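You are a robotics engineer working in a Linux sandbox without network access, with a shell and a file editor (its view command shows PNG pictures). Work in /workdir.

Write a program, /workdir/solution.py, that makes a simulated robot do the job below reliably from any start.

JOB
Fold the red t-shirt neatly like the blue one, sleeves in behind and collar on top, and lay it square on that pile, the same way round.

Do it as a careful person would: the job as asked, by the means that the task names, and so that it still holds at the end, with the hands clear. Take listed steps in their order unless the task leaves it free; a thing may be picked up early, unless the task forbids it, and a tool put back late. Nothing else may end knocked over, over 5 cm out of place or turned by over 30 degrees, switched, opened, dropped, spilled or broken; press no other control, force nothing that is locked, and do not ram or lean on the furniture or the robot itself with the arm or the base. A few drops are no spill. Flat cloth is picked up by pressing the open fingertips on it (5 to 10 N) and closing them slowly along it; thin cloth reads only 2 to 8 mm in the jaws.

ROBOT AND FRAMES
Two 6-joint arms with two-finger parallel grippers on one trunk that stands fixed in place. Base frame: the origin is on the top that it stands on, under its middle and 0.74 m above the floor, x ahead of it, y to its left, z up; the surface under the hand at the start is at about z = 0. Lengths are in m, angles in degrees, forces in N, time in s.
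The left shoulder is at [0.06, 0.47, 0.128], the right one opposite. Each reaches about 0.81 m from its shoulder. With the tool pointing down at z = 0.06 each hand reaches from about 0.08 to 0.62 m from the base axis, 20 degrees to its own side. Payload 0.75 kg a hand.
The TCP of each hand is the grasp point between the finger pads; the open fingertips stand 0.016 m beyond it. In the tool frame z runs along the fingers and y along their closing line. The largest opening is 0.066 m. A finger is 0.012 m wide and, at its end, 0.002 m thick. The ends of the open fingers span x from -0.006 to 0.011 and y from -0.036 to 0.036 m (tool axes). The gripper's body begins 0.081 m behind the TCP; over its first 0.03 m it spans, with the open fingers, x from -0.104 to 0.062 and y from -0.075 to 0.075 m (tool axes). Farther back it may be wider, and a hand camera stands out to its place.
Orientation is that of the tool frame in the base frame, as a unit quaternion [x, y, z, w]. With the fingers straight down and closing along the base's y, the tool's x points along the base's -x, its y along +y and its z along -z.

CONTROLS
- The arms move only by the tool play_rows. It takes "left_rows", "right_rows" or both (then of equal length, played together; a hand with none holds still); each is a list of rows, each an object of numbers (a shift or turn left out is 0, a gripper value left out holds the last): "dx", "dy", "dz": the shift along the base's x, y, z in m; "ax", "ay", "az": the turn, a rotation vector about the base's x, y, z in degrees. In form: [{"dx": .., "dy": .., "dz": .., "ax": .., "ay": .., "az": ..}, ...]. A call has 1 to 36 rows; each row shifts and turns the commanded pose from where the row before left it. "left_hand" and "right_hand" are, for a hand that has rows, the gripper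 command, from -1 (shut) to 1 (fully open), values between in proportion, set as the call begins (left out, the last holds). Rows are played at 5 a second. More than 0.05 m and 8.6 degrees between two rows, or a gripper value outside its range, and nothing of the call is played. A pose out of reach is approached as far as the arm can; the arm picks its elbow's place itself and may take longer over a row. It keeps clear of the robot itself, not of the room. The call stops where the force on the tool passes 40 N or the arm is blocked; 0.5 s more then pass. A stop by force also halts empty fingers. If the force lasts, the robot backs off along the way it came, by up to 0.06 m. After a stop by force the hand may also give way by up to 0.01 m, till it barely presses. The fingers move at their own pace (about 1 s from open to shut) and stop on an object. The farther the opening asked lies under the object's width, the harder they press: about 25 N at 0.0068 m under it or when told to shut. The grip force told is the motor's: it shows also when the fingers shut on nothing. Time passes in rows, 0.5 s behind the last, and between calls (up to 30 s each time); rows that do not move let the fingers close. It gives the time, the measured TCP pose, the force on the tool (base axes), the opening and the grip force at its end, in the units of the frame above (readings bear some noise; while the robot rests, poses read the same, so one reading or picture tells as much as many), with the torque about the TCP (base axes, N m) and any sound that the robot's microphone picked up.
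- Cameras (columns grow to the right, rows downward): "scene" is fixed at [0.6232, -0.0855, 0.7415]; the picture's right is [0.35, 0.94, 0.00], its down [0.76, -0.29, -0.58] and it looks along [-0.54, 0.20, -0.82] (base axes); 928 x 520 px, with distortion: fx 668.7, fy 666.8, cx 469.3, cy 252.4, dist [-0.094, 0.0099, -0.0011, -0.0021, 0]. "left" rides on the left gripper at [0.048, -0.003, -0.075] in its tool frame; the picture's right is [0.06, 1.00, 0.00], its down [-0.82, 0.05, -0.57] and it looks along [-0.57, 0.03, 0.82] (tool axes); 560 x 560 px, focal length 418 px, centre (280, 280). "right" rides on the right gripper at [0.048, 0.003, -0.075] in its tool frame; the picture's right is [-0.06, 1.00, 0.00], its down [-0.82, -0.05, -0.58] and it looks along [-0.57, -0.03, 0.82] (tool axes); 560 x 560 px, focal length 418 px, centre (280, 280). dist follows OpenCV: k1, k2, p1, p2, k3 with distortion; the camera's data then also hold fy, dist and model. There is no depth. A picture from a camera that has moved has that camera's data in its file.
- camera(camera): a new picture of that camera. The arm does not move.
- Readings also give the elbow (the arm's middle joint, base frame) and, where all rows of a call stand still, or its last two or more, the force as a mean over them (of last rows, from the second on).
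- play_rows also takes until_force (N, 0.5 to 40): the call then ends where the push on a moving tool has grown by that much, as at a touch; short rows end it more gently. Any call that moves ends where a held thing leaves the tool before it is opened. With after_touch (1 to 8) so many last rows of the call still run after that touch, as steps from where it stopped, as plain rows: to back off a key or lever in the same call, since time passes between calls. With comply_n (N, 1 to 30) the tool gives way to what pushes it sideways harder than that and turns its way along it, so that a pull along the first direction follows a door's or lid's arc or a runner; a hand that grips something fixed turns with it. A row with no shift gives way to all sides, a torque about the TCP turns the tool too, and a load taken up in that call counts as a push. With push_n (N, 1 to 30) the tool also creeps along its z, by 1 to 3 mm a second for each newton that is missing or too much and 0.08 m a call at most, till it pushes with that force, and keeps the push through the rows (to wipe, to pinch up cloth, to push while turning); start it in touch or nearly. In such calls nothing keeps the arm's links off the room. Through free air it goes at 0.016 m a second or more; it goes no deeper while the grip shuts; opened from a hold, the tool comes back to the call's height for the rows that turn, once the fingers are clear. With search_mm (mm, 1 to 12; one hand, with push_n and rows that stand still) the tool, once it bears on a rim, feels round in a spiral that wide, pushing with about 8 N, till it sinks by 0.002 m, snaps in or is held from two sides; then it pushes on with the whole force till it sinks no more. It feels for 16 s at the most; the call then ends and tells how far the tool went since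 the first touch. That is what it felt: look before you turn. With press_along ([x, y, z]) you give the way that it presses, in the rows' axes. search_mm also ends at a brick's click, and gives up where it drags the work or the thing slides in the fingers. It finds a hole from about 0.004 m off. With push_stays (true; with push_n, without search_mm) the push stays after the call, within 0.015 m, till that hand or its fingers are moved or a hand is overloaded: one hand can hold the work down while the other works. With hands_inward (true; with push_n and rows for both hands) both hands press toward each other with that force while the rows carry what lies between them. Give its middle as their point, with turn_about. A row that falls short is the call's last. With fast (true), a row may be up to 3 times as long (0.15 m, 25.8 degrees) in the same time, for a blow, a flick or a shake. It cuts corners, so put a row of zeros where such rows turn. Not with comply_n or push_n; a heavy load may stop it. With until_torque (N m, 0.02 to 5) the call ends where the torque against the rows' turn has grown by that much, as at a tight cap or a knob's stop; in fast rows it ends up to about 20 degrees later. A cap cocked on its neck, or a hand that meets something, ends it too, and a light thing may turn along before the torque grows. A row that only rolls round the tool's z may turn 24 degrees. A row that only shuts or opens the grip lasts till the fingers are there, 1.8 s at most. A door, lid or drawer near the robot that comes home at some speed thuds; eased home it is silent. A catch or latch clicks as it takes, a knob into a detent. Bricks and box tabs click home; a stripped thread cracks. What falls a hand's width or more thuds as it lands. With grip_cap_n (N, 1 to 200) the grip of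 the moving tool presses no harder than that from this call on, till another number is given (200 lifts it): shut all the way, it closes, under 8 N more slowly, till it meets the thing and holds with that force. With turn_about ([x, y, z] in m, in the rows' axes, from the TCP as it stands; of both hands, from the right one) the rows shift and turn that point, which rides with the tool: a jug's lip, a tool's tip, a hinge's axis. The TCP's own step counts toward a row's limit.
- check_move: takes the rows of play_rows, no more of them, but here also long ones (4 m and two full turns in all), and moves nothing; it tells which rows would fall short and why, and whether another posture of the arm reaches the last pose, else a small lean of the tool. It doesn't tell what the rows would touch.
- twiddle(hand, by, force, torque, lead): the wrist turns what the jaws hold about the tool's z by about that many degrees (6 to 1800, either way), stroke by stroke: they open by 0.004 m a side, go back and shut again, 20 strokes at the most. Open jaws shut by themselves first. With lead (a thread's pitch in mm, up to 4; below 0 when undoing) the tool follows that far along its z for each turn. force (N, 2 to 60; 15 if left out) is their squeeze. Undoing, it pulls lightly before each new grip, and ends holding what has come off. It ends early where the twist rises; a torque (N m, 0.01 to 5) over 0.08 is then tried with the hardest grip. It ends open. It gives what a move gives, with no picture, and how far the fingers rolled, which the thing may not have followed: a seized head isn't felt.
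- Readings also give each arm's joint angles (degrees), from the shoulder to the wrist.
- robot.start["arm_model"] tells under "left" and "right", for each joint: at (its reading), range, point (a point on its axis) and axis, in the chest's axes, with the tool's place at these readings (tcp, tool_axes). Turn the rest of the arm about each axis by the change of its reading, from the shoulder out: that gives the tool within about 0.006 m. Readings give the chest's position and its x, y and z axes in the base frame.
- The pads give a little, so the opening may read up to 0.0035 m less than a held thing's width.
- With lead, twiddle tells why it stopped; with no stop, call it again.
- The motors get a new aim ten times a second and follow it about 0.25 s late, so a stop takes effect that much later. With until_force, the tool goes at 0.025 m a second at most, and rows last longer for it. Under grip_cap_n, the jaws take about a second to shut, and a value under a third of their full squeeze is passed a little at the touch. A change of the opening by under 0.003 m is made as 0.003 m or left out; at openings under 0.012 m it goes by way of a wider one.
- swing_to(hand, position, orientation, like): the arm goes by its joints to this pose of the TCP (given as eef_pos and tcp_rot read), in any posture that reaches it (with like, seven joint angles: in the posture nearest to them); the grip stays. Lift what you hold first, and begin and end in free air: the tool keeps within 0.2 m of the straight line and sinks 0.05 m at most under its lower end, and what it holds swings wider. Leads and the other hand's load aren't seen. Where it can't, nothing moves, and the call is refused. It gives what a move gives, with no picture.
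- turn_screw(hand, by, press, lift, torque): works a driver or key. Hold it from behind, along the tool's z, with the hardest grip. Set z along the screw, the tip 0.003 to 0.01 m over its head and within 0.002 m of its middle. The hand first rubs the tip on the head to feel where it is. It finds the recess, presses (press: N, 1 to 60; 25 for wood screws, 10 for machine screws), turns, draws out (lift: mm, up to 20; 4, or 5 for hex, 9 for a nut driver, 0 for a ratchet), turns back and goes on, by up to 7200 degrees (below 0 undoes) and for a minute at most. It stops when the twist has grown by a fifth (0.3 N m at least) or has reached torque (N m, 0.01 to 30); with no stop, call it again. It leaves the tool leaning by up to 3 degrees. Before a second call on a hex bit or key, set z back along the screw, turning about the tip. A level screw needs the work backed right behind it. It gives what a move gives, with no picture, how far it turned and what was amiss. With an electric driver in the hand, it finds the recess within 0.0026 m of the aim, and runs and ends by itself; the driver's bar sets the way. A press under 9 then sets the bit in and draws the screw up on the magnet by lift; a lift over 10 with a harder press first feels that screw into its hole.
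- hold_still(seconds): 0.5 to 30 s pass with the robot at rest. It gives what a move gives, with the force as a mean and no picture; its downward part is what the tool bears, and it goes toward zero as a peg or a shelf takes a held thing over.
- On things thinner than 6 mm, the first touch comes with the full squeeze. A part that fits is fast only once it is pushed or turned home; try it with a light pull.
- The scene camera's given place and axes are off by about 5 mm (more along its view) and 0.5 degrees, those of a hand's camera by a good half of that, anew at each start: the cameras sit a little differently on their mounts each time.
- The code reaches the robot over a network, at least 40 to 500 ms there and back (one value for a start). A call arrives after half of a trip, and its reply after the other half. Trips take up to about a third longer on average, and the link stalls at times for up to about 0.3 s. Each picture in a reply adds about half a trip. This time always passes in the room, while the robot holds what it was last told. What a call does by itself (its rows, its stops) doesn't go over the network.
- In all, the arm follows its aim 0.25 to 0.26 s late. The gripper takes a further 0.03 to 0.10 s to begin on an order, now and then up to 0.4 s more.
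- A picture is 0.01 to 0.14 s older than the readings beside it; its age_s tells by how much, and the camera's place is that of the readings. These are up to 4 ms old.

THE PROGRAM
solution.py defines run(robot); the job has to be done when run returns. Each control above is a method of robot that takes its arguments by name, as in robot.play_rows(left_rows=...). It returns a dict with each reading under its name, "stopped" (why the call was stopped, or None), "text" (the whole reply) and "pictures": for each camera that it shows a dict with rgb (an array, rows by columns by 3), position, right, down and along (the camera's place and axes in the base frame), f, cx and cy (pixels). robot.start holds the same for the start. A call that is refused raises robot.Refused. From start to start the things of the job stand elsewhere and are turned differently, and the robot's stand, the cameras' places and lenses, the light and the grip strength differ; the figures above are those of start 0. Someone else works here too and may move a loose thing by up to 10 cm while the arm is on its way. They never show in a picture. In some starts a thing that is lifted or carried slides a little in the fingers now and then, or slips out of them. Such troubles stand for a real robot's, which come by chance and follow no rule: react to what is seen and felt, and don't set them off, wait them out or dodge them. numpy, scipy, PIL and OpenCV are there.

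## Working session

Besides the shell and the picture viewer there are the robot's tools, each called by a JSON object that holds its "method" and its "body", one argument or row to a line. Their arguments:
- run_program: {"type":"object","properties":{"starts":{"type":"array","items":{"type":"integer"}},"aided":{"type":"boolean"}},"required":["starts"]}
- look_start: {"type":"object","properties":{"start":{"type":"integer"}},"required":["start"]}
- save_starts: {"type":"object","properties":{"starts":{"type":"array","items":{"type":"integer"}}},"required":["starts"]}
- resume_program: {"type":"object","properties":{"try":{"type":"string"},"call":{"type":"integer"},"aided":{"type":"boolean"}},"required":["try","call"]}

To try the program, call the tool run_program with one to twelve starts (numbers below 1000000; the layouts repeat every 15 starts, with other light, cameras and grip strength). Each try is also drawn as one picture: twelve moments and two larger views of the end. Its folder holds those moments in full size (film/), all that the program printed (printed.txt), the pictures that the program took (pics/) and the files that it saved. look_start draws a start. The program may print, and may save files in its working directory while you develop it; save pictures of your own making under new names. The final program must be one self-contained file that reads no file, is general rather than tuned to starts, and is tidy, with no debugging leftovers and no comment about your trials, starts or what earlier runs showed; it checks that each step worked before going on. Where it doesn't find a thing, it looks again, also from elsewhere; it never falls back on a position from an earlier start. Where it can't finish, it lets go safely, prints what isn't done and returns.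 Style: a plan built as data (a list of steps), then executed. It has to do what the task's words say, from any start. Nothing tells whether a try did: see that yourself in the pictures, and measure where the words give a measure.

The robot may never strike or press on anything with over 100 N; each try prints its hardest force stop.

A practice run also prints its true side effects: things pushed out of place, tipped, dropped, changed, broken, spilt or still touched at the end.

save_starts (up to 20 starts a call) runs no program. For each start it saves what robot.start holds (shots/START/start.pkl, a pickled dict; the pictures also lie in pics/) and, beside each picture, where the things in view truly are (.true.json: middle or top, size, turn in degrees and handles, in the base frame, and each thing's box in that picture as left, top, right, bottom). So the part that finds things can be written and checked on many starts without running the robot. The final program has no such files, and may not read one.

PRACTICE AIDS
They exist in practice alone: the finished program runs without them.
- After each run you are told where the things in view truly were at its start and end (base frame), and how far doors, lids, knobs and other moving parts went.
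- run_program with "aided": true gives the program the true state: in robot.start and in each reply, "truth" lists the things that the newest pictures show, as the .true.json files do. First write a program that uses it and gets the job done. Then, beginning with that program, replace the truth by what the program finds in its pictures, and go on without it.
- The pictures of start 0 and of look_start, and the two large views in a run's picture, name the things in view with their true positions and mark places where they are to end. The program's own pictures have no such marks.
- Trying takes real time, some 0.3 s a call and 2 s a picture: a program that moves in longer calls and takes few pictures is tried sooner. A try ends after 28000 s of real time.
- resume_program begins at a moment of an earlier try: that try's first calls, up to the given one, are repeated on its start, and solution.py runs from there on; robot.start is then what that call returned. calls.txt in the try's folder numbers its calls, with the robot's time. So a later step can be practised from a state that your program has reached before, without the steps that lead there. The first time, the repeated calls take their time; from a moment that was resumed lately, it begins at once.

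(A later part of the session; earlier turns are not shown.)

View /workdir/pics/m.png

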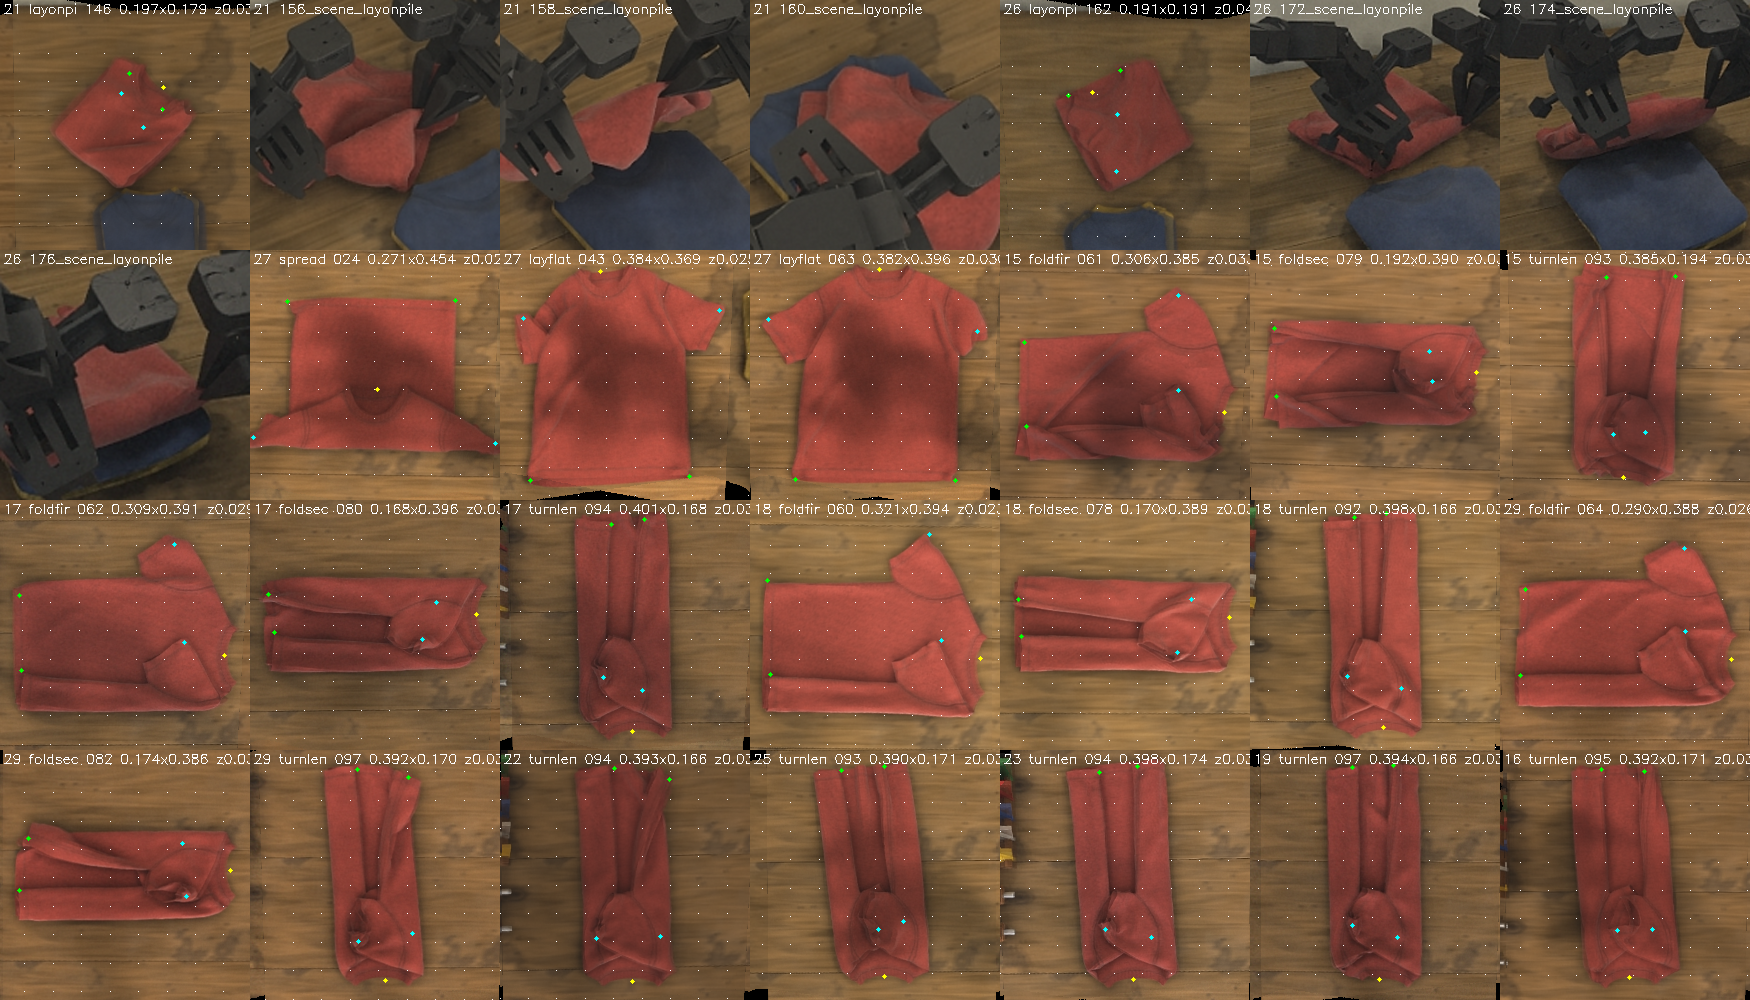

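```bash
cd /workdir; wc -l src/*; cat src/a_geometry.py src/b_vision.py
```

```text
  141 src/a_geometry.py
  176 src/b_vision.py
   83 src/c_shape.py
  136 src/d_arms.py
   58 src/e_carry.py
  449 src/f_job.py
   49 src/g_plan.py
 1092 total
"""Spreads the red t-shirt, folds it like the blue one and lays it on that pile."""
import collections
import contextlib
import itertools

import cv2
import numpy as np
from scipy.optimize import least_squares
from scipy.spatial.transform import Rotation


class Trouble(Exception):
    """A step did not have the result that it should have."""


class Missed(Trouble):
    """A step broke off without harm and can simply be begun again."""


def expect(condition, complaint, kind=Trouble):
    if not condition:
        raise kind(complaint)


# ---------------------------------------------------------------- plane geometry

X, Y = np.eye(2)


def unit(v):
    return np.asarray(v, float) / (np.linalg.norm(v) + 1e-12)


def heading(v):
    return np.degrees(np.arctan2(v[1], v[0]))


def way(angle):
    return np.array([np.cos(np.radians(angle)), np.sin(np.radians(angle))])


def turned(v, angle):
    return np.asarray(v, float) @ np.array([way(angle), way(angle + 90)])


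def wrap(angle, period=360):
    return (angle + period / 2) % period - period / 2


# ---------------------------------------------------------------- the arms
# A pose is [x, y, z, yaw, lean x, lean y] of the fingertips. At yaw 0 the jaws close
# along y; the lean, in degrees from straight down, is the way that the fingers point.

HANDS = ("left", "right")
SIDE = {"left": 1, "right": -1}
SHOULDER = {hand: np.array([0.06, 0.47 * SIDE[hand], 0.128]) for hand in HANDS}
UPPER_ARM, FOREARM, WIDE_OPEN, TRUNK_RADIUS = 0.306, 0.3, 0.066, 0.04
WRIST, TCP, FINGERTIP = np.array([(0, 0, -0.2), (0, 0, 0), (0.002, 0, 0.016)])  # in the tool frame
DOWN = Rotation.from_quat([0, 1, 0, 0])
GRIPPER_BALLS = np.array([
    (0, 0, -0.02, 0.015), (0, 0, -0.055, 0.028), (0, 0.055, -0.09, 0.028), (0, -0.055, -0.09, 0.028),
    (0, 0, -0.1, 0.038), (-0.078, 0, -0.1, 0.034), (0.048, 0, -0.085, 0.018),
    (0, 0, -0.15, 0.038), (0, 0, -0.2, 0.042)])


def leaning(lean):
    return Rotation.from_rotvec([lean[1], -lean[0], 0], degrees=True)


def attitude(pose):
    return leaning(pose[4:]) * Rotation.from_euler("z", pose[3], degrees=True) * DOWN


def on_tool(pose, points):
    return pose[:3] + attitude(pose).apply(points - FINGERTIP)


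def as_pose(hand, tcp, rotation):
    along = rotation.apply([0, 0, 1])
    lean = unit(along[:2]) * np.degrees(np.arccos(np.clip(-along[2], -1, 1)))
    yaw = heading((leaning(lean).inv() * rotation).apply([-1, 0, 0]))
    out = heading(tcp + rotation.apply(WRIST) - SHOULDER[hand])
    return np.r_[tcp + rotation.apply(FINGERTIP), out + wrap(yaw - out), lean]


def shifted(pose, across=(0, 0), up=0.0):
    return pose + np.r_[across, up, 0, 0, 0]


def posture(hand, pose):
    """Wrist and elbow as seen from the shoulder, the wrist's bend (down, sideways) and its roll."""
    wrist = on_tool(pose, WRIST) - SHOULDER[hand]
    out = heading(wrist)
    span = np.clip(np.linalg.norm(wrist), 0.05, UPPER_ARM + FOREARM - 1e-6)
    slope = np.arctan2(np.hypot(*wrist[:2]), wrist[2])
    slope += np.arccos((FOREARM ** 2 + span ** 2 - UPPER_ARM ** 2) / (2 * FOREARM * span))
    forearm = Rotation.from_euler("ZY", [np.radians(out), slope])
    twist, pitch, roll = (forearm.inv() * attitude(pose)).as_euler("ZYZ", degrees=True)
    roll = out - pose[3] + wrap(roll - out + pose[3])
    return wrist, wrist - forearm.apply([0, 0, FOREARM]), pitch * way(twist), roll


def strain(hand, pose):
    """1 where the pose lies too far out for the arm, -1 where too near or the wrist too straight, else 0."""
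    wrist, _, bend, _ = posture(hand, pose)
    if np.linalg.norm(wrist) > 0.586 or np.linalg.norm(bend) > 118:
        return 1
    straight = bend[0] + 0.3 * abs(bend[1]) < 16
    return -1 if straight or np.hypot(*wrist[:2]) < (0.23 if wrist[2] < 0.25 else 0.1) else 0


def meets_trunk(pose):
    centres = on_tool(pose, GRIPPER_BALLS[:, :3])
    return (np.hypot(*centres[:, :2].T) - GRIPPER_BALLS[:, 3]).min() < TRUNK_RADIUS


def within_reach(hand, pose):
    """The pose, leant and rolled as little as the arm needs to get there."""
    pose = np.array(pose, float)
    out = unit(pose[:2] - SHOULDER[hand][:2])
    for _ in range(90):
        need = strain(hand, pose) * out - meets_trunk(pose) * X
        if not need.any():
            break
        pose[4:] += need
    roll = posture(hand, pose)[3]
    pose[3] += roll - np.clip(roll, -165, 165)
    return pose


def arm_balls(hand, pose):
    """Centres and radii of balls that cover the gripper and the forearm."""
    wrist, elbow, _, _ = posture(hand, pose)
    forearm = SHOULDER[hand] + np.linspace(wrist, elbow, 7)[1:]
    centres = np.vstack([on_tool(pose, GRIPPER_BALLS[:, :3]), forearm])
    return centres, np.r_[GRIPPER_BALLS[:, 3], [0.04] * len(forearm)]


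def gap_between(poses):
    (a, ra), (b, rb) = (arm_balls(hand, poses[hand]) for hand in HANDS)
    return (np.linalg.norm(a[:, None] - b, axis=2) - ra[:, None] - rb).min()
# ---------------------------------------------------------------- pictures

class Grid:
    """A level raster in the base frame: rows run along x, columns along y."""

    def __init__(self, low, high, cell):
        self.low, self.cell = np.array(low, float), cell
        self.shape = tuple(np.round((np.array(high) - self.low) / cell).astype(int))
        self.xy = self.low + cell * np.moveaxis(np.indices(self.shape), 0, -1)

    def place(self, index):
        return self.low + self.cell * np.asarray(index)

    def sample(self, image, xy):
        index = np.round((np.asarray(xy) - self.low) / self.cell).astype(int)
        index = np.clip(index, 0, np.array(self.shape) - 1)
        return image[index[..., 0], index[..., 1]]


TABLE = Grid((0.0, -0.85), (0.75, 0.85), 0.002)


def blur(image, sigma):
    return cv2.GaussianBlur(np.asarray(image, np.float32), (0, 0), sigma)


def morph(mask, operation, radius):
    disc = cv2.getStructuringElement(cv2.MORPH_ELLIPSE, (2 * radius + 1,) * 2)
    return cv2.morphologyEx(mask.astype(np.uint8), operation, disc) > 0


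def blur_within(image, mask, sigma):
    return blur(image * mask, sigma) / (blur(mask, sigma) + 1e-6)


def finger_zone(shape, opening):
    """The part of a hand camera's picture in which its own fingers can show."""
    zone = np.zeros(shape, np.uint8)
    rim = np.array([(-600, 330), (160, 125), (195, 240), (85, 560), (-600, 560)], float)
    rim[:, 0] += (WIDE_OPEN - opening) / 2 * np.array([0, 4300, 4500, 11000, 0])
    for outline in (rim, rim * (-1, 1) + (560, 0)):
        cv2.fillPoly(zone, [np.round(outline * shape[0] / 560).astype(np.int32)], 1)
    return zone > 0


class View:
    """A picture, its colour classes and its camera, whose pose can be corrected."""

    def __init__(self, picture, tcp=None, opening=WIDE_OPEN):
        self.rgb = np.asarray(picture["rgb"], np.float32)
        self.position = np.array(picture["position"], float)
        self.axes = np.array([picture[key] for key in ("right", "down", "along")], float)
        self.focal = np.array([picture["f"], picture.get("fy") or picture["f"]])
        self.centre = np.array([picture["cx"], picture["cy"]])
        self.lens = np.array([0] * 5 if picture.get("dist") is None else picture["dist"][:5], float)
        self.fix = np.zeros(6)
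        fingers = np.zeros(self.rgb.shape[:2], bool)
        if tcp is None:
            self.pivot, self.doubt = self.position, np.repeat([np.radians(0.3), 0.004], 3)
        else:
            self.pivot, self.doubt = np.array(tcp, float), np.repeat([np.radians(3), 0.005], 3)
            fingers = finger_zone(fingers.shape, opening)
        self.light = np.log(self.rgb.mean(2) + 4)
        red, green, blue = np.moveaxis(np.log(blur(self.rgb, 1.2) + 4), 2, 0)
        warm, yellow = red - green, green - blue
        brown = ~fingers & (warm > 0.1) & (warm < 0.45) & (yellow > 0.2) & (yellow < 0.7)
        if brown.mean() > 0.02:  # the table top serves as the white balance
            warm, yellow = warm - np.median(warm[brown]) + 0.25, yellow - np.median(yellow[brown]) + 0.39
        red = (warm - yellow > 0.22) & (warm > 0.42) & (yellow < 0.32)
        wood = (abs(warm - 0.25) < 0.13) & (abs(yellow - 0.39) < 0.19)
        blue = (yellow < 0) & (warm + yellow < -0.06)
        self.clear = ~morph(morph(fingers & ~(red | wood | blue), cv2.MORPH_OPEN, 6), cv2.MORPH_DILATE, 6)
        self.red, self.wood, self.blue = (mask & self.clear for mask in (red, wood, blue))

    def camera(self, fix=None):
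        fix = self.fix if fix is None else fix
        turn = Rotation.from_rotvec(fix[:3])
        return self.pivot + turn.apply(self.position - self.pivot) + fix[3:], turn.apply(self.axes)

    def distort(self, p):
        k1, k2, p1, p2, k3 = self.lens
        x, y = p[..., 0], p[..., 1]
        r = np.minimum(x * x + y * y, 2)
        gain = 1 + r * (k1 + r * (k2 + r * k3))
        return np.stack([x * gain + 2 * p1 * x * y + p2 * (r + 2 * x * x),
                         y * gain + 2 * p2 * x * y + p1 * (r + 2 * y * y)], -1)

    def pixels(self, xy, z=0.0):
        position, axes = self.camera()
        seen = (np.asarray(xy) - position[:2]) @ axes[:, :2].T + (z - position[2]) * axes[:, 2]
        flat = np.clip(seen[..., :2] / np.maximum(seen[..., 2:], 1e-6), -3, 3)
        return self.centre + self.focal * (self.distort(flat) if self.lens.any() else flat)

    def ground(self, pixels, z=0.0, fix=None):
        position, axes = self.camera(fix)
        flat = bent = (np.asarray(pixels, float) - self.centre) / self.focal
        for _ in range(5 if self.lens.any() else 0):
            flat = flat + bent - self.distort(flat)
        rays = flat @ axes[:2] + axes[2]
        return position[:2] + rays[..., :2] * (z - position[2]) / np.minimum(rays[..., 2:], -1e-3)

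    def aim(self):
        """The place on the table that shows where there is the most room between the fingers."""
        row = int(0.66 * len(self.clear))
        return self.ground((np.flatnonzero(self.clear[row]).mean(), row))

    def from_above(self, layers, grid=TABLE, z=0.0):
        """The named layers as seen on the level plane at height z."""
        where = self.pixels(grid.xy, z).astype(np.float32)
        images = []
        for layer in (getattr(self, name) for name in layers):
            image = cv2.remap(layer.astype(np.float32), where, None, cv2.INTER_LINEAR)
            images.append(image > 0.5 if layer.dtype == bool else image)
        return images

    def grain(self):
        """The pattern of the bare table top, zero elsewhere."""
        light, wood = self.from_above(("light", "wood"))
        wood = morph(morph(wood, cv2.MORPH_CLOSE, 2), cv2.MORPH_ERODE, 5)
        return np.tanh((blur_within(light, wood, 1.2) - blur_within(light, wood, 6)) / 0.08) * wood


def matches(a, b, search, size):
    """Places that show the same patch of table in two grain pictures."""
    a, b = (np.pad(image, search) for image in (a, b))
    found = []
    for i, j in itertools.product(*(range(search, n - search - size, size // 2) for n in a.shape)):
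        patch = a[i:i + size, j:j + size]
        window = b[i - search:i + size + search, j - search:j + size + search]
        if min(np.count_nonzero(patch), np.count_nonzero(window)) < 0.6 * size ** 2:
            continue
        energy = cv2.matchTemplate(window ** 2, (patch != 0).astype(np.float32), cv2.TM_CCORR)
        own = (patch ** 2).sum()
        score = cv2.matchTemplate(window, patch, cv2.TM_CCORR) / np.sqrt(own * np.maximum(energy, own / 4))
        _, best, _, (c, r) = cv2.minMaxLoc(score)
        if best < 0.5 or not (0 < r < 2 * search and 0 < c < 2 * search):
            continue
        before, after = np.array([score[r - 1, c], score[r, c - 1]]), np.array([score[r + 1, c], score[r, c + 1]])
        sharpness = 2 * best - before - after
        if sharpness.min() > 0.015:
            here = np.array([i, j]) - search + (size - 1) / 2
            found.append((here, here + (r, c) - search + (after - before) / (2 * sharpness)))
    if len(found) < 6:
        return None
    here, there = (TABLE.place(side) for side in zip(*found))
    _, agree = cv2.estimateAffine2D(here, there, ransacReprojThreshold=0.003 + search * 0.0001)
    agree = agree.ravel() > 0
    return (here[agree], there[agree]) if agree.sum() >= 6 else None


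def register(views, chart=None):
    """Corrects the cameras so that their pictures of the table agree with each other and the chart."""
    doubt = np.array([view.doubt for view in views])
    ties = []

    def misfit(x):
        fixes = x.reshape(-1, 6) * doubt
        parts = [x]
        for i, here, j, there in ties:
            gap = views[i].ground(here, fix=fixes[i])
            gap -= views[j].ground(there, fix=fixes[j]) if j < len(views) else there
            parts.append(np.arcsinh(gap.ravel() / 0.001) / 2)
        return np.concatenate(parts)

    for search, size in ((55, 56), (16, 48), (6, 40)):
        grains = [view.grain() for view in views] + ([] if chart is None else [chart])
        ties.clear()
        for i, j in itertools.combinations(range(len(grains)), 2):
            pairs = matches(grains[i], grains[j], search, size)
            if pairs:
                ties.append((i, views[i].pixels(pairs[0]), j, views[j].pixels(pairs[1]) if j < len(views) else pairs[1]))
        if ties:
            first = (np.array([view.fix for view in views]) / doubt).ravel()
            for view, fix in zip(views, least_squares(misfit, first, method="lm").x.reshape(-1, 6) * doubt):
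                view.fix = fix
    return [sum(len(tie[1]) for tie in ties if k in (tie[0], tie[2])) for k in range(len(views))]
```

```bash
cd /workdir; cat src/c_shape.py src/d_arms.py
```

```text
Box = collections.namedtuple("Box", "middle up length width")


class Shape:
    """The largest patch of one colour that all the views show on a level plane."""

    def __init__(self, views, colour, z):
        self.views, self.colour, self.z = views, colour, z
        coloured, clear = np.swapaxes([view.from_above((colour, "clear"), z=z) for view in views], 0, 1)
        mask = morph(morph(clear.any(0) & (coloured | ~clear).all(0), cv2.MORPH_CLOSE, 1), cv2.MORPH_OPEN, 1)
        rims = cv2.findContours(mask.astype(np.uint8), cv2.RETR_EXTERNAL, cv2.CHAIN_APPROX_NONE)[0]
        rim = max(rims, key=cv2.contourArea, default=np.zeros((1, 1, 2), np.int32))
        self.mask = cv2.drawContours(np.zeros(TABLE.shape, np.uint8), [rim], 0, 1, cv2.FILLED) > 0
        self.outline = TABLE.place(rim[:, 0, ::-1])
        self.area = self.mask.sum() * TABLE.cell ** 2
        self.middle = TABLE.xy[self.mask].mean(0)
        self.found = self.area > 0.008
        self.unseen = TABLE.xy[morph(self.mask, cv2.MORPH_DILATE, 2) & ~clear.any(0)]
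        self.whole = self.found and not len(self.unseen)

    def has_moved(self, view):
        """Whether a close view shows the patch elsewhere."""
        coloured, wood, clear = view.from_above((self.colour, "wood", "clear"), z=self.z)
        wrong = coloured & ~morph(self.mask, cv2.MORPH_DILATE, 8) | wood & morph(self.mask, cv2.MORPH_ERODE, 8)
        near = clear & (np.linalg.norm(TABLE.xy - view.pivot[:2], axis=2) < 0.09)
        note("moved", (wrong & near).sum() / max(1, near.sum()))
        return (wrong & near).sum() > 0.07 * near.sum()

    def farthest(self, direction):
        return self.outline[np.argmax(self.outline @ direction)]

    def farthest_from(self, point):
        return self.outline[np.argmax(np.linalg.norm(self.outline - point, axis=1))]

    def rim_from(self, start, direction):
        """Where a ray from inside last leaves the shape."""
        ray = start + np.arange(0, 0.5, 0.001)[:, None] * direction
        return ray[max(np.flatnonzero(TABLE.sample(self.mask, ray)), default=0)]

    def edge(self, start, outward, half_length):
        """A straight stretch of the outline: its middle, outward normal and unevenness."""
        across = turned(outward, 90)
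        stations = np.linspace(-half_length, half_length, 25)
        depth = np.array([(self.rim_from(start + across * s, outward) - start) @ outward for s in stations])
        slope = np.median((depth[12:] - depth[:13]) / half_length)
        level = depth - slope * stations
        return start + outward * np.median(level), unit(outward - slope * across), np.ptp(level)

    def inside_tip(self, tip, depth):
        """The point that lies so far inside a tip of the outline."""
        cells = TABLE.xy[self.mask]
        return tip + depth * unit(cells[np.linalg.norm(cells - tip, axis=1) < 0.035].mean(0) - tip)

    def box(self, up):
        local = turned(self.outline, -heading(up))
        return Box(turned((local.min(0) + local.max(0)) / 2, heading(up)), up, *(np.ptp(local, axis=0) + TABLE.cell))

    def tightest_box(self, near):
        boxes = [self.box(turned(near, angle)) for angle in np.arange(-45, 45, 0.5)]
        return min(boxes, key=lambda box: box.length * box.width)

    def collar(self, up, spine):
        """The lowest point of a front neckline's seam on the line up from spine, and how clearly the seam shows."""
        grid = Grid(self.outline.min(0) - 0.01, self.outline.max(0) + 0.01, 0.001)
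        allowed = TABLE.sample(self.mask, grid.xy + up * 0.027) & ~TABLE.sample(self.mask, grid.xy + up * 0.07)
        allowed &= abs((grid.xy - spine) @ turned(up, 90)) < 0.04
        best = (self.middle, 0.0)
        for view in self.views:
            light, cloth = view.from_above(("light", self.colour), grid, self.z)
            cloth = morph(morph(cloth, cv2.MORPH_CLOSE, 3) & TABLE.sample(self.mask, grid.xy), cv2.MORPH_ERODE, 4)
            if not cloth.any():
                continue
            dark = blur_within(light, cloth, 3) - blur_within(light, cloth, 1.2)
            dark = np.tanh(dark / (3 * np.median(abs(dark[cloth])) + 1e-6)).astype(np.float32) * cloth
            for radius, swing in itertools.product((0.046, 0.052, 0.058, 0.064), (-10, 0, 10)):
                arc = (turned(up, swing) - way(heading(up) + swing + np.linspace(-60, 60, 200)).T) * radius
                kernel = np.zeros((141, 141), np.float32)
                np.add.at(kernel, tuple(np.round(70 + arc / grid.cell).astype(int).T), 1 / len(arc))
                score = cv2.filter2D(dark, -1, kernel, borderType=cv2.BORDER_CONSTANT) * allowed
                if score.max() > best[1]:
                    apex = grid.place(np.unravel_index(score.argmax(), score.shape))
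                    best = (apex + (turned(up, swing) - up) * radius, score.max())
        return best
# ---------------------------------------------------------------- moving

PARKED = {hand: np.array([0.33, 0.3 * SIDE[hand], 0.33, 0, 10, 0]) for hand in HANDS}


def pinch_pose(hand, spot, yaw, slant=0.0, floor=0.0, leeway=60):
    """The reachable pose, jaws level and nearest to this yaw and slant, with the fingertips on a spot."""
    options = itertools.product(range(-leeway, leeway + 1, 5), range(-45, 46, 3))
    for twist, lean in sorted(options, key=lambda option: 1.5 * option[0] ** 2 + (option[1] - slant) ** 2):
        pose = np.r_[spot, floor, yaw + twist, way(yaw + twist) * lean]
        if not (strain(hand, pose) or strain(hand, shifted(pose, up=0.05)) or meets_trunk(pose)):
            return pose
    raise Trouble("the place is out of reach")


def yaws_for(hand, spot, closing):
    """The yaws, within the wrist's roll, at which the jaws close along that heading."""
    out = heading(spot - SHOULDER[hand][:2])
    nearest = wrap(closing + 90 - out, 180)
    return [out + roll for roll in (nearest, nearest - 180, nearest + 180) if abs(roll) < 160]


def view_pose(hand, target, both):
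    """A high pose whose camera sees the target between the open fingers."""
    out = unit(target - SHOULDER[hand][:2])
    place = np.r_[SHOULDER[hand][:2] + 0.4 * out, 0.48 if both else 0.44]
    if both:
        place[1] = SIDE[hand] * max(SIDE[hand] * place[1], 0.07)
    sight = unit(np.r_[target, -0.09] - place)
    below = np.r_[SIDE[hand] * Y if both else -out, 0]
    below = unit(below - sight * (below @ sight))
    return as_pose(hand, place, Rotation.align_vectors([sight, below], [[-0.74, 0, 0.672], [-0.672, 0, -0.74]])[0])


def kept_apart(poses, gap=0.02):
    """The poses, within reach and with the wrists leant away from each other as needed."""
    poses = {hand: within_reach(hand, pose) for hand, pose in poses.items()}
    for _ in range(25):
        if len(poses) < 2 or gap_between(poses) > gap:
            break
        across = unit(poses["left"][:2] - poses["right"][:2])
        poses = {hand: within_reach(hand, poses[hand] - np.r_[0, 0, 0, 0, 2 * SIDE[hand] * across]) for hand in HANDS}
    return poses


def subdivided(route, step, turn):
    """The route with enough poses between for the given shift and turn a row."""
    fine = route[:1]
    for start, end in zip(route, route[1:]):
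        change = {hand: end[hand] - start[hand] for hand in start}
        count = int(np.ceil(max(max(np.linalg.norm(c[:3]) / step, (abs(c[3]) + np.linalg.norm(c[4:])) / turn, 1)
                                for c in change.values())))
        fine += [{hand: start[hand] + change[hand] * (k + 1) / count for hand in start} for k in range(count)]
    return fine


class Arms:
    """Plays routes, which are lists of {hand: pose}."""

    def __init__(self, robot):
        self.robot, self.reading = robot, robot.start
        self.shut = dict.fromkeys(HANDS, False)

    def pose(self, hand):
        return as_pose(hand, np.array(self.reading[hand + "_eef_pos"]), Rotation.from_quat(self.reading[hand + "_tcp_rot"]))

    def moved(self, hands, across=(0, 0), up=0.0):
        return {hand: shifted(self.pose(hand), across, up) for hand in hands}

    def raised(self, hands, z):
        return {hand: shifted(self.pose(hand), up=max(0, z - self.pose(hand)[2])) for hand in hands}

    def holds(self, hand):
        return self.shut[hand] and self.reading[hand + "_width"] > 0.001

    def view(self, camera, picture=None):
        picture = picture or self.robot.camera(camera=camera)["pictures"][camera]
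        if camera not in HANDS:
            return View(picture)
        return View(picture, self.reading[camera + "_eef_pos"], self.reading[camera + "_width"])

    def play(self, route, step=0.045, turn=8, opening=None, pause=0, **options):
        hands = list(route[0])
        route = [{hand: self.pose(hand) for hand in hands}] + [kept_apart(poses, 0.01) for poses in route]
        route = route[:1] + [kept_apart(poses, 0.01) for poses in subdivided(route, step, turn)[1:]]
        limit = 3 if options.get("fast") else 1
        route = subdivided(route, 0.047 * limit, 8.5 * limit) + route[-1:] * pause
        for first in range(0, len(route) - 1, 36):
            part, call = route[first:first + 37], dict(options)
            for hand in hands:
                call[hand + "_rows"] = [self.row(a[hand], b[hand]) for a, b in zip(part, part[1:])]
                if opening is not None:
                    call[hand + "_hand"], self.shut[hand] = 2 * opening / WIDE_OPEN - 1, opening == 0
            self.reading = self.robot.play_rows(**call)
            if self.reading["stopped"]:
                raise Trouble(self.reading["stopped"])
            if any(np.linalg.norm(self.pose(hand)[:3] - part[-1][hand][:3]) > 0.06 for hand in hands):
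                raise Trouble("a hand did not get where it was sent")

    @staticmethod
    def row(start, end):
        shift = on_tool(end, TCP) - on_tool(start, TCP)
        turn = (attitude(end) * attitude(start).inv()).as_rotvec(degrees=True)
        return dict(zip(("dx", "dy", "dz", "ax", "ay", "az"), np.r_[shift, turn].tolist()))

    def park(self, hands):
        hands = [hand for hand in hands if np.linalg.norm((self.pose(hand) - PARKED[hand])[:3]) > 0.05]
        if hands:
            self.play([self.raised(hands, 0.2), {hand: PARKED[hand] for hand in hands}], step=0.07, turn=16, fast=True)

    def hover(self, grasps, opening):
        above = [{hand: shifted(pose, up=z) for hand, pose in grasps.items()} for z in (0.16, 0.06)]
        self.play([self.raised(grasps, 0.15), kept_apart(above[0])], step=0.06, turn=14, opening=opening, fast=True)
        self.play(above[1:], step=0.035)

    def press(self, grasps, push):
        """Sets the fingertips down and pushes till they sink no more."""
        self.play([{hand: shifted(pose, up=0.01) for hand, pose in grasps.items()}], step=0.02)
        for _ in range(5):
            before = self.moved(grasps)
            self.play([before], pause=2, push_n=push, press_along=[0, 0, -1])
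            if all(before[hand][2] - self.pose(hand)[2] < 0.002 for hand in grasps):
                break

    def rub(self, route, push):
        """Sets the fingertips down at the route's start and takes them along it with that push."""
        self.press(route[0], push)
        for poses in route[1:]:
            poses = {hand: shifted(pose, up=self.pose(hand)[2] - pose[2]) for hand, pose in poses.items()}
            self.play([poses], step=0.012, push_n=push, press_along=[0, 0, -1])
            expect(all(np.linalg.norm((self.pose(hand) - poses[hand])[:2]) < 0.03 for hand in poses), "the fingers are stuck")

    def let_go(self, hands, ahead, opening=0.02):
        """Opens a little and wipes the pinched ridge flat on the way out."""
        self.play([self.moved(hands)], opening=opening)
        self.play([self.moved(hands, ahead * VAR.get("wipe", 0.03), VAR.get("wipeup", 0.012)), self.moved(hands, ahead * 0.05, 0.08)], step=VAR.get("wipestep", 0.045))
```

```bash
cd /workdir; cat src/e_carry.py src/g_plan.py; cat dev/hook.py dev/exp.py dev/build.py dev/ed.py
```

```text
# ---------------------------------------------------------------- carrying with two hands

class Station(collections.namedtuple("Station", "middle z spin tilt span inward", defaults=(0, 0 * X, None, 10))):
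    """Where two hands hold the line between their pinches; with no inward, they lean as at the pinch."""

    def poses(self, grasps):
        line = (grasps["left"] - grasps["right"])[:2]
        along, span = turned(unit(line), self.spin), self.span or np.linalg.norm(line) - 0.003
        poses = {}
        for hand, grasp in grasps.items():
            lean = turned(grasp[4:], self.spin) if self.inward is None else -SIDE[hand] * along * self.inward
            poses[hand] = np.r_[self.middle + SIDE[hand] * along * span / 2, self.z, grasp[3] + self.spin, self.tilt + lean]
        return poses


class Swing(collections.namedtuple("Swing", "hinge ahead angle slack z tilt")):
    """Where two pinches are when they have gone so far round a fold line that lies at height z."""

    def poses(self, grasps):
        poses = {}
        for hand, grasp in grasps.items():
            radius = (self.hinge - grasp[:2]) @ self.ahead
            back, up = way(self.angle) * (radius - self.slack)
            poses[hand] = grasp + np.r_[self.ahead * (radius - back), self.z + VAR.get("arch", 0.75) * up, 0, -self.ahead * self.tilt]
        return poses


def choose_grasps(spots, legs, inward, closing=None):
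    """Pinches at two spots, by default across the line between them, that leave the wrists the most room."""
    along = unit(spots["left"] - spots["right"])
    closing = heading(along) + 90 if closing is None else heading(closing)
    options = []
    for yaws in itertools.product(*(yaws_for(hand, spots[hand], closing) for hand in HANDS)):
        for lean in range(inward, 46, 3):
            grasps = {hand: pinch_pose(hand, spots[hand], yaw, -SIDE[hand] * lean * (along @ way(yaw)))
                      for hand, yaw in zip(HANDS, yaws)}
            if gap_between(grasps) > 0.015:
                route = [grasps] + [at.poses(grasps) for leg in legs for at in leg]
                rolls = np.abs([[posture(hand, poses[hand])[3] for hand in HANDS] for poses in route]).max(0)
                if rolls.max() < 185:
                    options.append((rolls.sum() + 20 * np.maximum(rolls - 155, 0).sum() + 3 * lean, grasps))
                break
    expect(options, "there is no room for both hands")
    return min(options, key=lambda option: option[0])[1]


def between_hands(a, b):
    """Two spots, each given to the hand on its side."""
    return dict(zip(HANDS, sorted((a, b), key=lambda spot: -spot[1])))


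def span_of(spots):
    return np.linalg.norm(spots["left"] - spots["right"])


def spin_to(spots, up):
    """The turn that brings the line between two spots square to a direction."""
    return wrap(heading(up) + 90 - heading(spots["left"] - spots["right"]))
# ---------------------------------------------------------------- the plan
# A step whose check fails is done again up to "repeats" times; any other setback
# leads back to clearing the bench and spreading the shirt anew.

Step = collections.namedtuple("Step", "goal action check repeats")
PLAN = [
    Step("find the shirt and the pile", Job.survey, Job.room_to_work, 3),
    Step("clear the bench", Job.clear_bench, Job.pile_home, 5),
    Step("spread the shirt", Job.spread, Job.hem, 0),
    Step("lay it flat, front up", Job.lay_flat, Job.front, 4),
    Step("fold one side and sleeve behind", Job.fold_first_side, Job.first_fold, 0),
    Step("fold the other side and sleeve behind", Job.fold_second_side, Job.strip, 0),
    Step("turn the shirt lengthwise", Job.turn_lengthwise, Job.strip, 0),
    Step("fold the lower half behind", Job.fold_across, Job.packet, 0),
    Step("make room for the pile", Job.slide_aside, Job.room_made, 2),
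    Step("slide the pile to where both hands reach it", Job.fetch_pile, Job.pile_near, 5),
    Step("lay the shirt on the pile", Job.lay_on_pile, Job.on_pile, 0),
    Step("slide the pile back to its place", Job.return_pile, Job.pile_home, 6),
]
RESTART = 1
MOST_MISSES = 6
PATIENCE = 1500  # s of the robot's time after which the job is not begun anew


def run(robot):
    job, done = Job(robot), 0
    setbacks = (Trouble, robot.Refused)
    while done < len(PLAN):
        step, acted = PLAN[done], False
        note(TAG.__setitem__(0, step.action.__name__.replace("_", "")) or "begin")
        try:
            step.action(job)
            acted = True
            step.check(job)
            done, job.misses = done + 1, 0
        except setbacks as setback:
            note("SETBACK", setback, print(step.action.__name__, str(setback)[:50]) or "")
            with contextlib.suppress(*setbacks):
                job.free_hands()
            job.misses += 1
            harmless = isinstance(setback, Missed) and not acted
            if job.misses <= (MOST_MISSES if harmless else step.repeats * acted):
                continue
            if job.arms.reading["t"] > VAR.get("patience", PATIENCE) or done in (0, RESTART, len(PLAN) - 1):
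                print(f"Stopped, as {setback}. Not done: " + "; ".join(step.goal for step in PLAN[done:]) + ".")
                break
            done, job.misses, job.as_found = RESTART, 0, False
    with contextlib.suppress(*setbacks):
        job.arms.park(HANDS)
# ---- development hook
import pickle, time, traceback, collections
VAR = {}
TAG = ['start']; T0 = time.time()
np.set_printoptions(precision=3, suppress=True, linewidth=200, legacy='1.25')
def _f(a):
    if isinstance(a, (float, np.floating)): return '%.3f' % a
    if isinstance(a, (list, tuple)): return '(' + ' '.join(map(_f, a)) + ')'
    return str(a)
def note(*a):
    if a == ('',) * len(a) if all(isinstance(x, str) for x in a) else False: return
    with open('log.txt', 'a') as f: f.write('[%d] %s ' % (time.time() - T0, TAG[0]) + ' '.join(map(_f, a)) + '\n')
class Spy:
    def __init__(s, r):
        s.r = r; s.start = r.start; s.Refused = r.Refused; s.last = r.start; s.n = 0; s.truth = {}; s.keep(r.start)
    def keep(s, r):
        for t in r.get('truth') or []: s.truth[t['name']] = t
    def play_rows(s, **k):
        if time.time() - T0 > VAR.get('wall', 1e9): raise Enough
        s.n += 1; before = s.last; r = s.last = s.r.play_rows(**k)
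        o = []
        for h in HANDS:
            if h + '_rows' in k:
                g = np.array(before[h + '_eef_pos']) + np.sum([[x['dx'], x['dy'], x['dz']] for x in k[h + '_rows']], 0)
                p = as_pose(h, np.array(r[h + '_eef_pos']), Rotation.from_quat(r[h + '_tcp_rot']))
                o += [h[0], p[:3], p[3:].round().astype(int), 'e', ((r[h + '_eef_pos'] - g) * 1000).round().astype(int), 'F', np.round(r[h + '_force']).astype(int), 'w%.1f' % (1000 * r[h + '_width'])]
        note('#%d t%.0f' % (s.n, r['t']), *o, r['stopped'] or '', *[l for l in r['text'].split('\n') if 'reach' in l or 'sound' in l])
        return r
    def camera(s, camera):
        s.n += 1; r = s.r.camera(camera=camera); s.keep(r)
        near = camera != 'scene' and s.last[camera + '_eef_pos'][2] < .3
        pickle.dump(dict(r, last={k: v for k, v in s.last.items() if k != 'pictures'}), open(f'shot_{s.n:03d}_{camera}_{"near" * bool(near)}{TAG[0]}.pkl', 'wb'))
        if camera == 'right' and not near and s.truth: note('#%d truth' % s.n, {k: v for k, v in s.truth.get('red merino t-shirt', {}).items() if k not in ('name', 'box', 'centre')})
        if camera == 'right' and not near and s.truth and 'pile' in TAG[0]: note('slabs', [(np.array(t['centre'][:2]), t.get('yaw')) for n, t in s.truth.items() if n.startswith('folded')])
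        return r
_run = run
def run(robot):
    key = tuple(np.round(robot.start['left_eef_pos'], 4)); s = KEYS.get(key)
    VAR.update(TABLE_OF_VARS.get('all', {})); VAR.update(TABLE_OF_VARS.get(s, {})); note('start', s, VAR)
    spy = Spy(robot)
    try: _run(spy)
    except Enough: print('enough')
    except Exception as e: note('CRASH', traceback.format_exc()); print('CRASH', repr(e)[:100])
    TAG[0] = 'end'; spy.camera('scene')
class Enough(BaseException): pass
TABLE_OF_VARS = {'all': dict(wall=2600, patience=0, lax=1, peek=1),
 15: dict(), 16: dict(high=.03, float=.006, op1=.056), 17: dict(high=.1, deep3=.024, op3=.052, float=.006), 18: dict(wipe=.04, wipeup=.004, wipestep=.02, op1=.044),
 19: dict(high=.03, deep3=.012, op3=.038, op1=.056, in1=.034, float=.008), 21: dict(high=.1, inset3=.028, float=.006, op4=.05, deep=.016, gather=.026),
 22: dict(deep3=.024, op3=.052, inset3=.028, wipe=.04, wipeup=.004, wipestep=.02, float=.008),
 23: dict(high=.03, op4=.05, deep=.016, gather=.026, op1=.044, in1=.034), 25: dict(deep3=.012, op3=.038, inset=.016, float=.006), 26: dict(inset=.016, arch=.9, float=.006),
 27: dict(high=.1, arch=.9, wipe=.04, wipeup=.004, wipestep=.02), 29: dict(deep3=.008, op3=.05, high=.045, op1=.056)}
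_expect = expect
def expect(c, complaint, kind=Trouble):
    if not c and VAR.get('lax') and complaint.startswith(('the first side', 'the folded shirt', 'the collar is', 'the shirt is not square')): return note('LAX', complaint)
    _expect(c, complaint, kind)
import glob,sys,pickle,re,numpy as np
parts=[open(f).read() for f in sorted(glob.glob('/workdir/src/*.py'))]
if len(sys.argv)>1:
    K={tuple(float(x) for x in np.round(pickle.load(open(f,'rb'))['left_eef_pos'],4)):int(f.split('/')[-2]) for f in glob.glob('/workdir/shots/*/start.pkl')}
    parts+=[open('/workdir/dev/hook.py').read(),'KEYS='+repr(K)+'\n']+[open('/workdir/dev/'+f).read() for f in sys.argv[1:]]
s='\n\n'.join(parts)
if len(sys.argv)==1:
    s=re.sub(r'(?m)^ *note\(.*\n','',s); s=re.sub(r'VAR\.get\("\w+", ([^()]*)\)',r'\1',s); assert 'VAR' not in s and 'note(' not in s
compile(s,'s','exec'); open('/workdir/solution.py','w').write(s)
def sub(f,a,b):
    f=F.get(f,f); s=open(f).read(); assert s.count(a)==1,(f,a,s.count(a)); open(f,'w').write(s.replace(a,b))
def between(f,a,b,new):
    f=F.get(f,f); s=open(f).read(); i=s.index(a); j=s.index(b,i) if b else len(s); open(f,'w').write(s[:i]+new+s[j:])
import glob
F={f.split('/')[-1][0]:f for f in glob.glob('/workdir/src/*.py')}
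```

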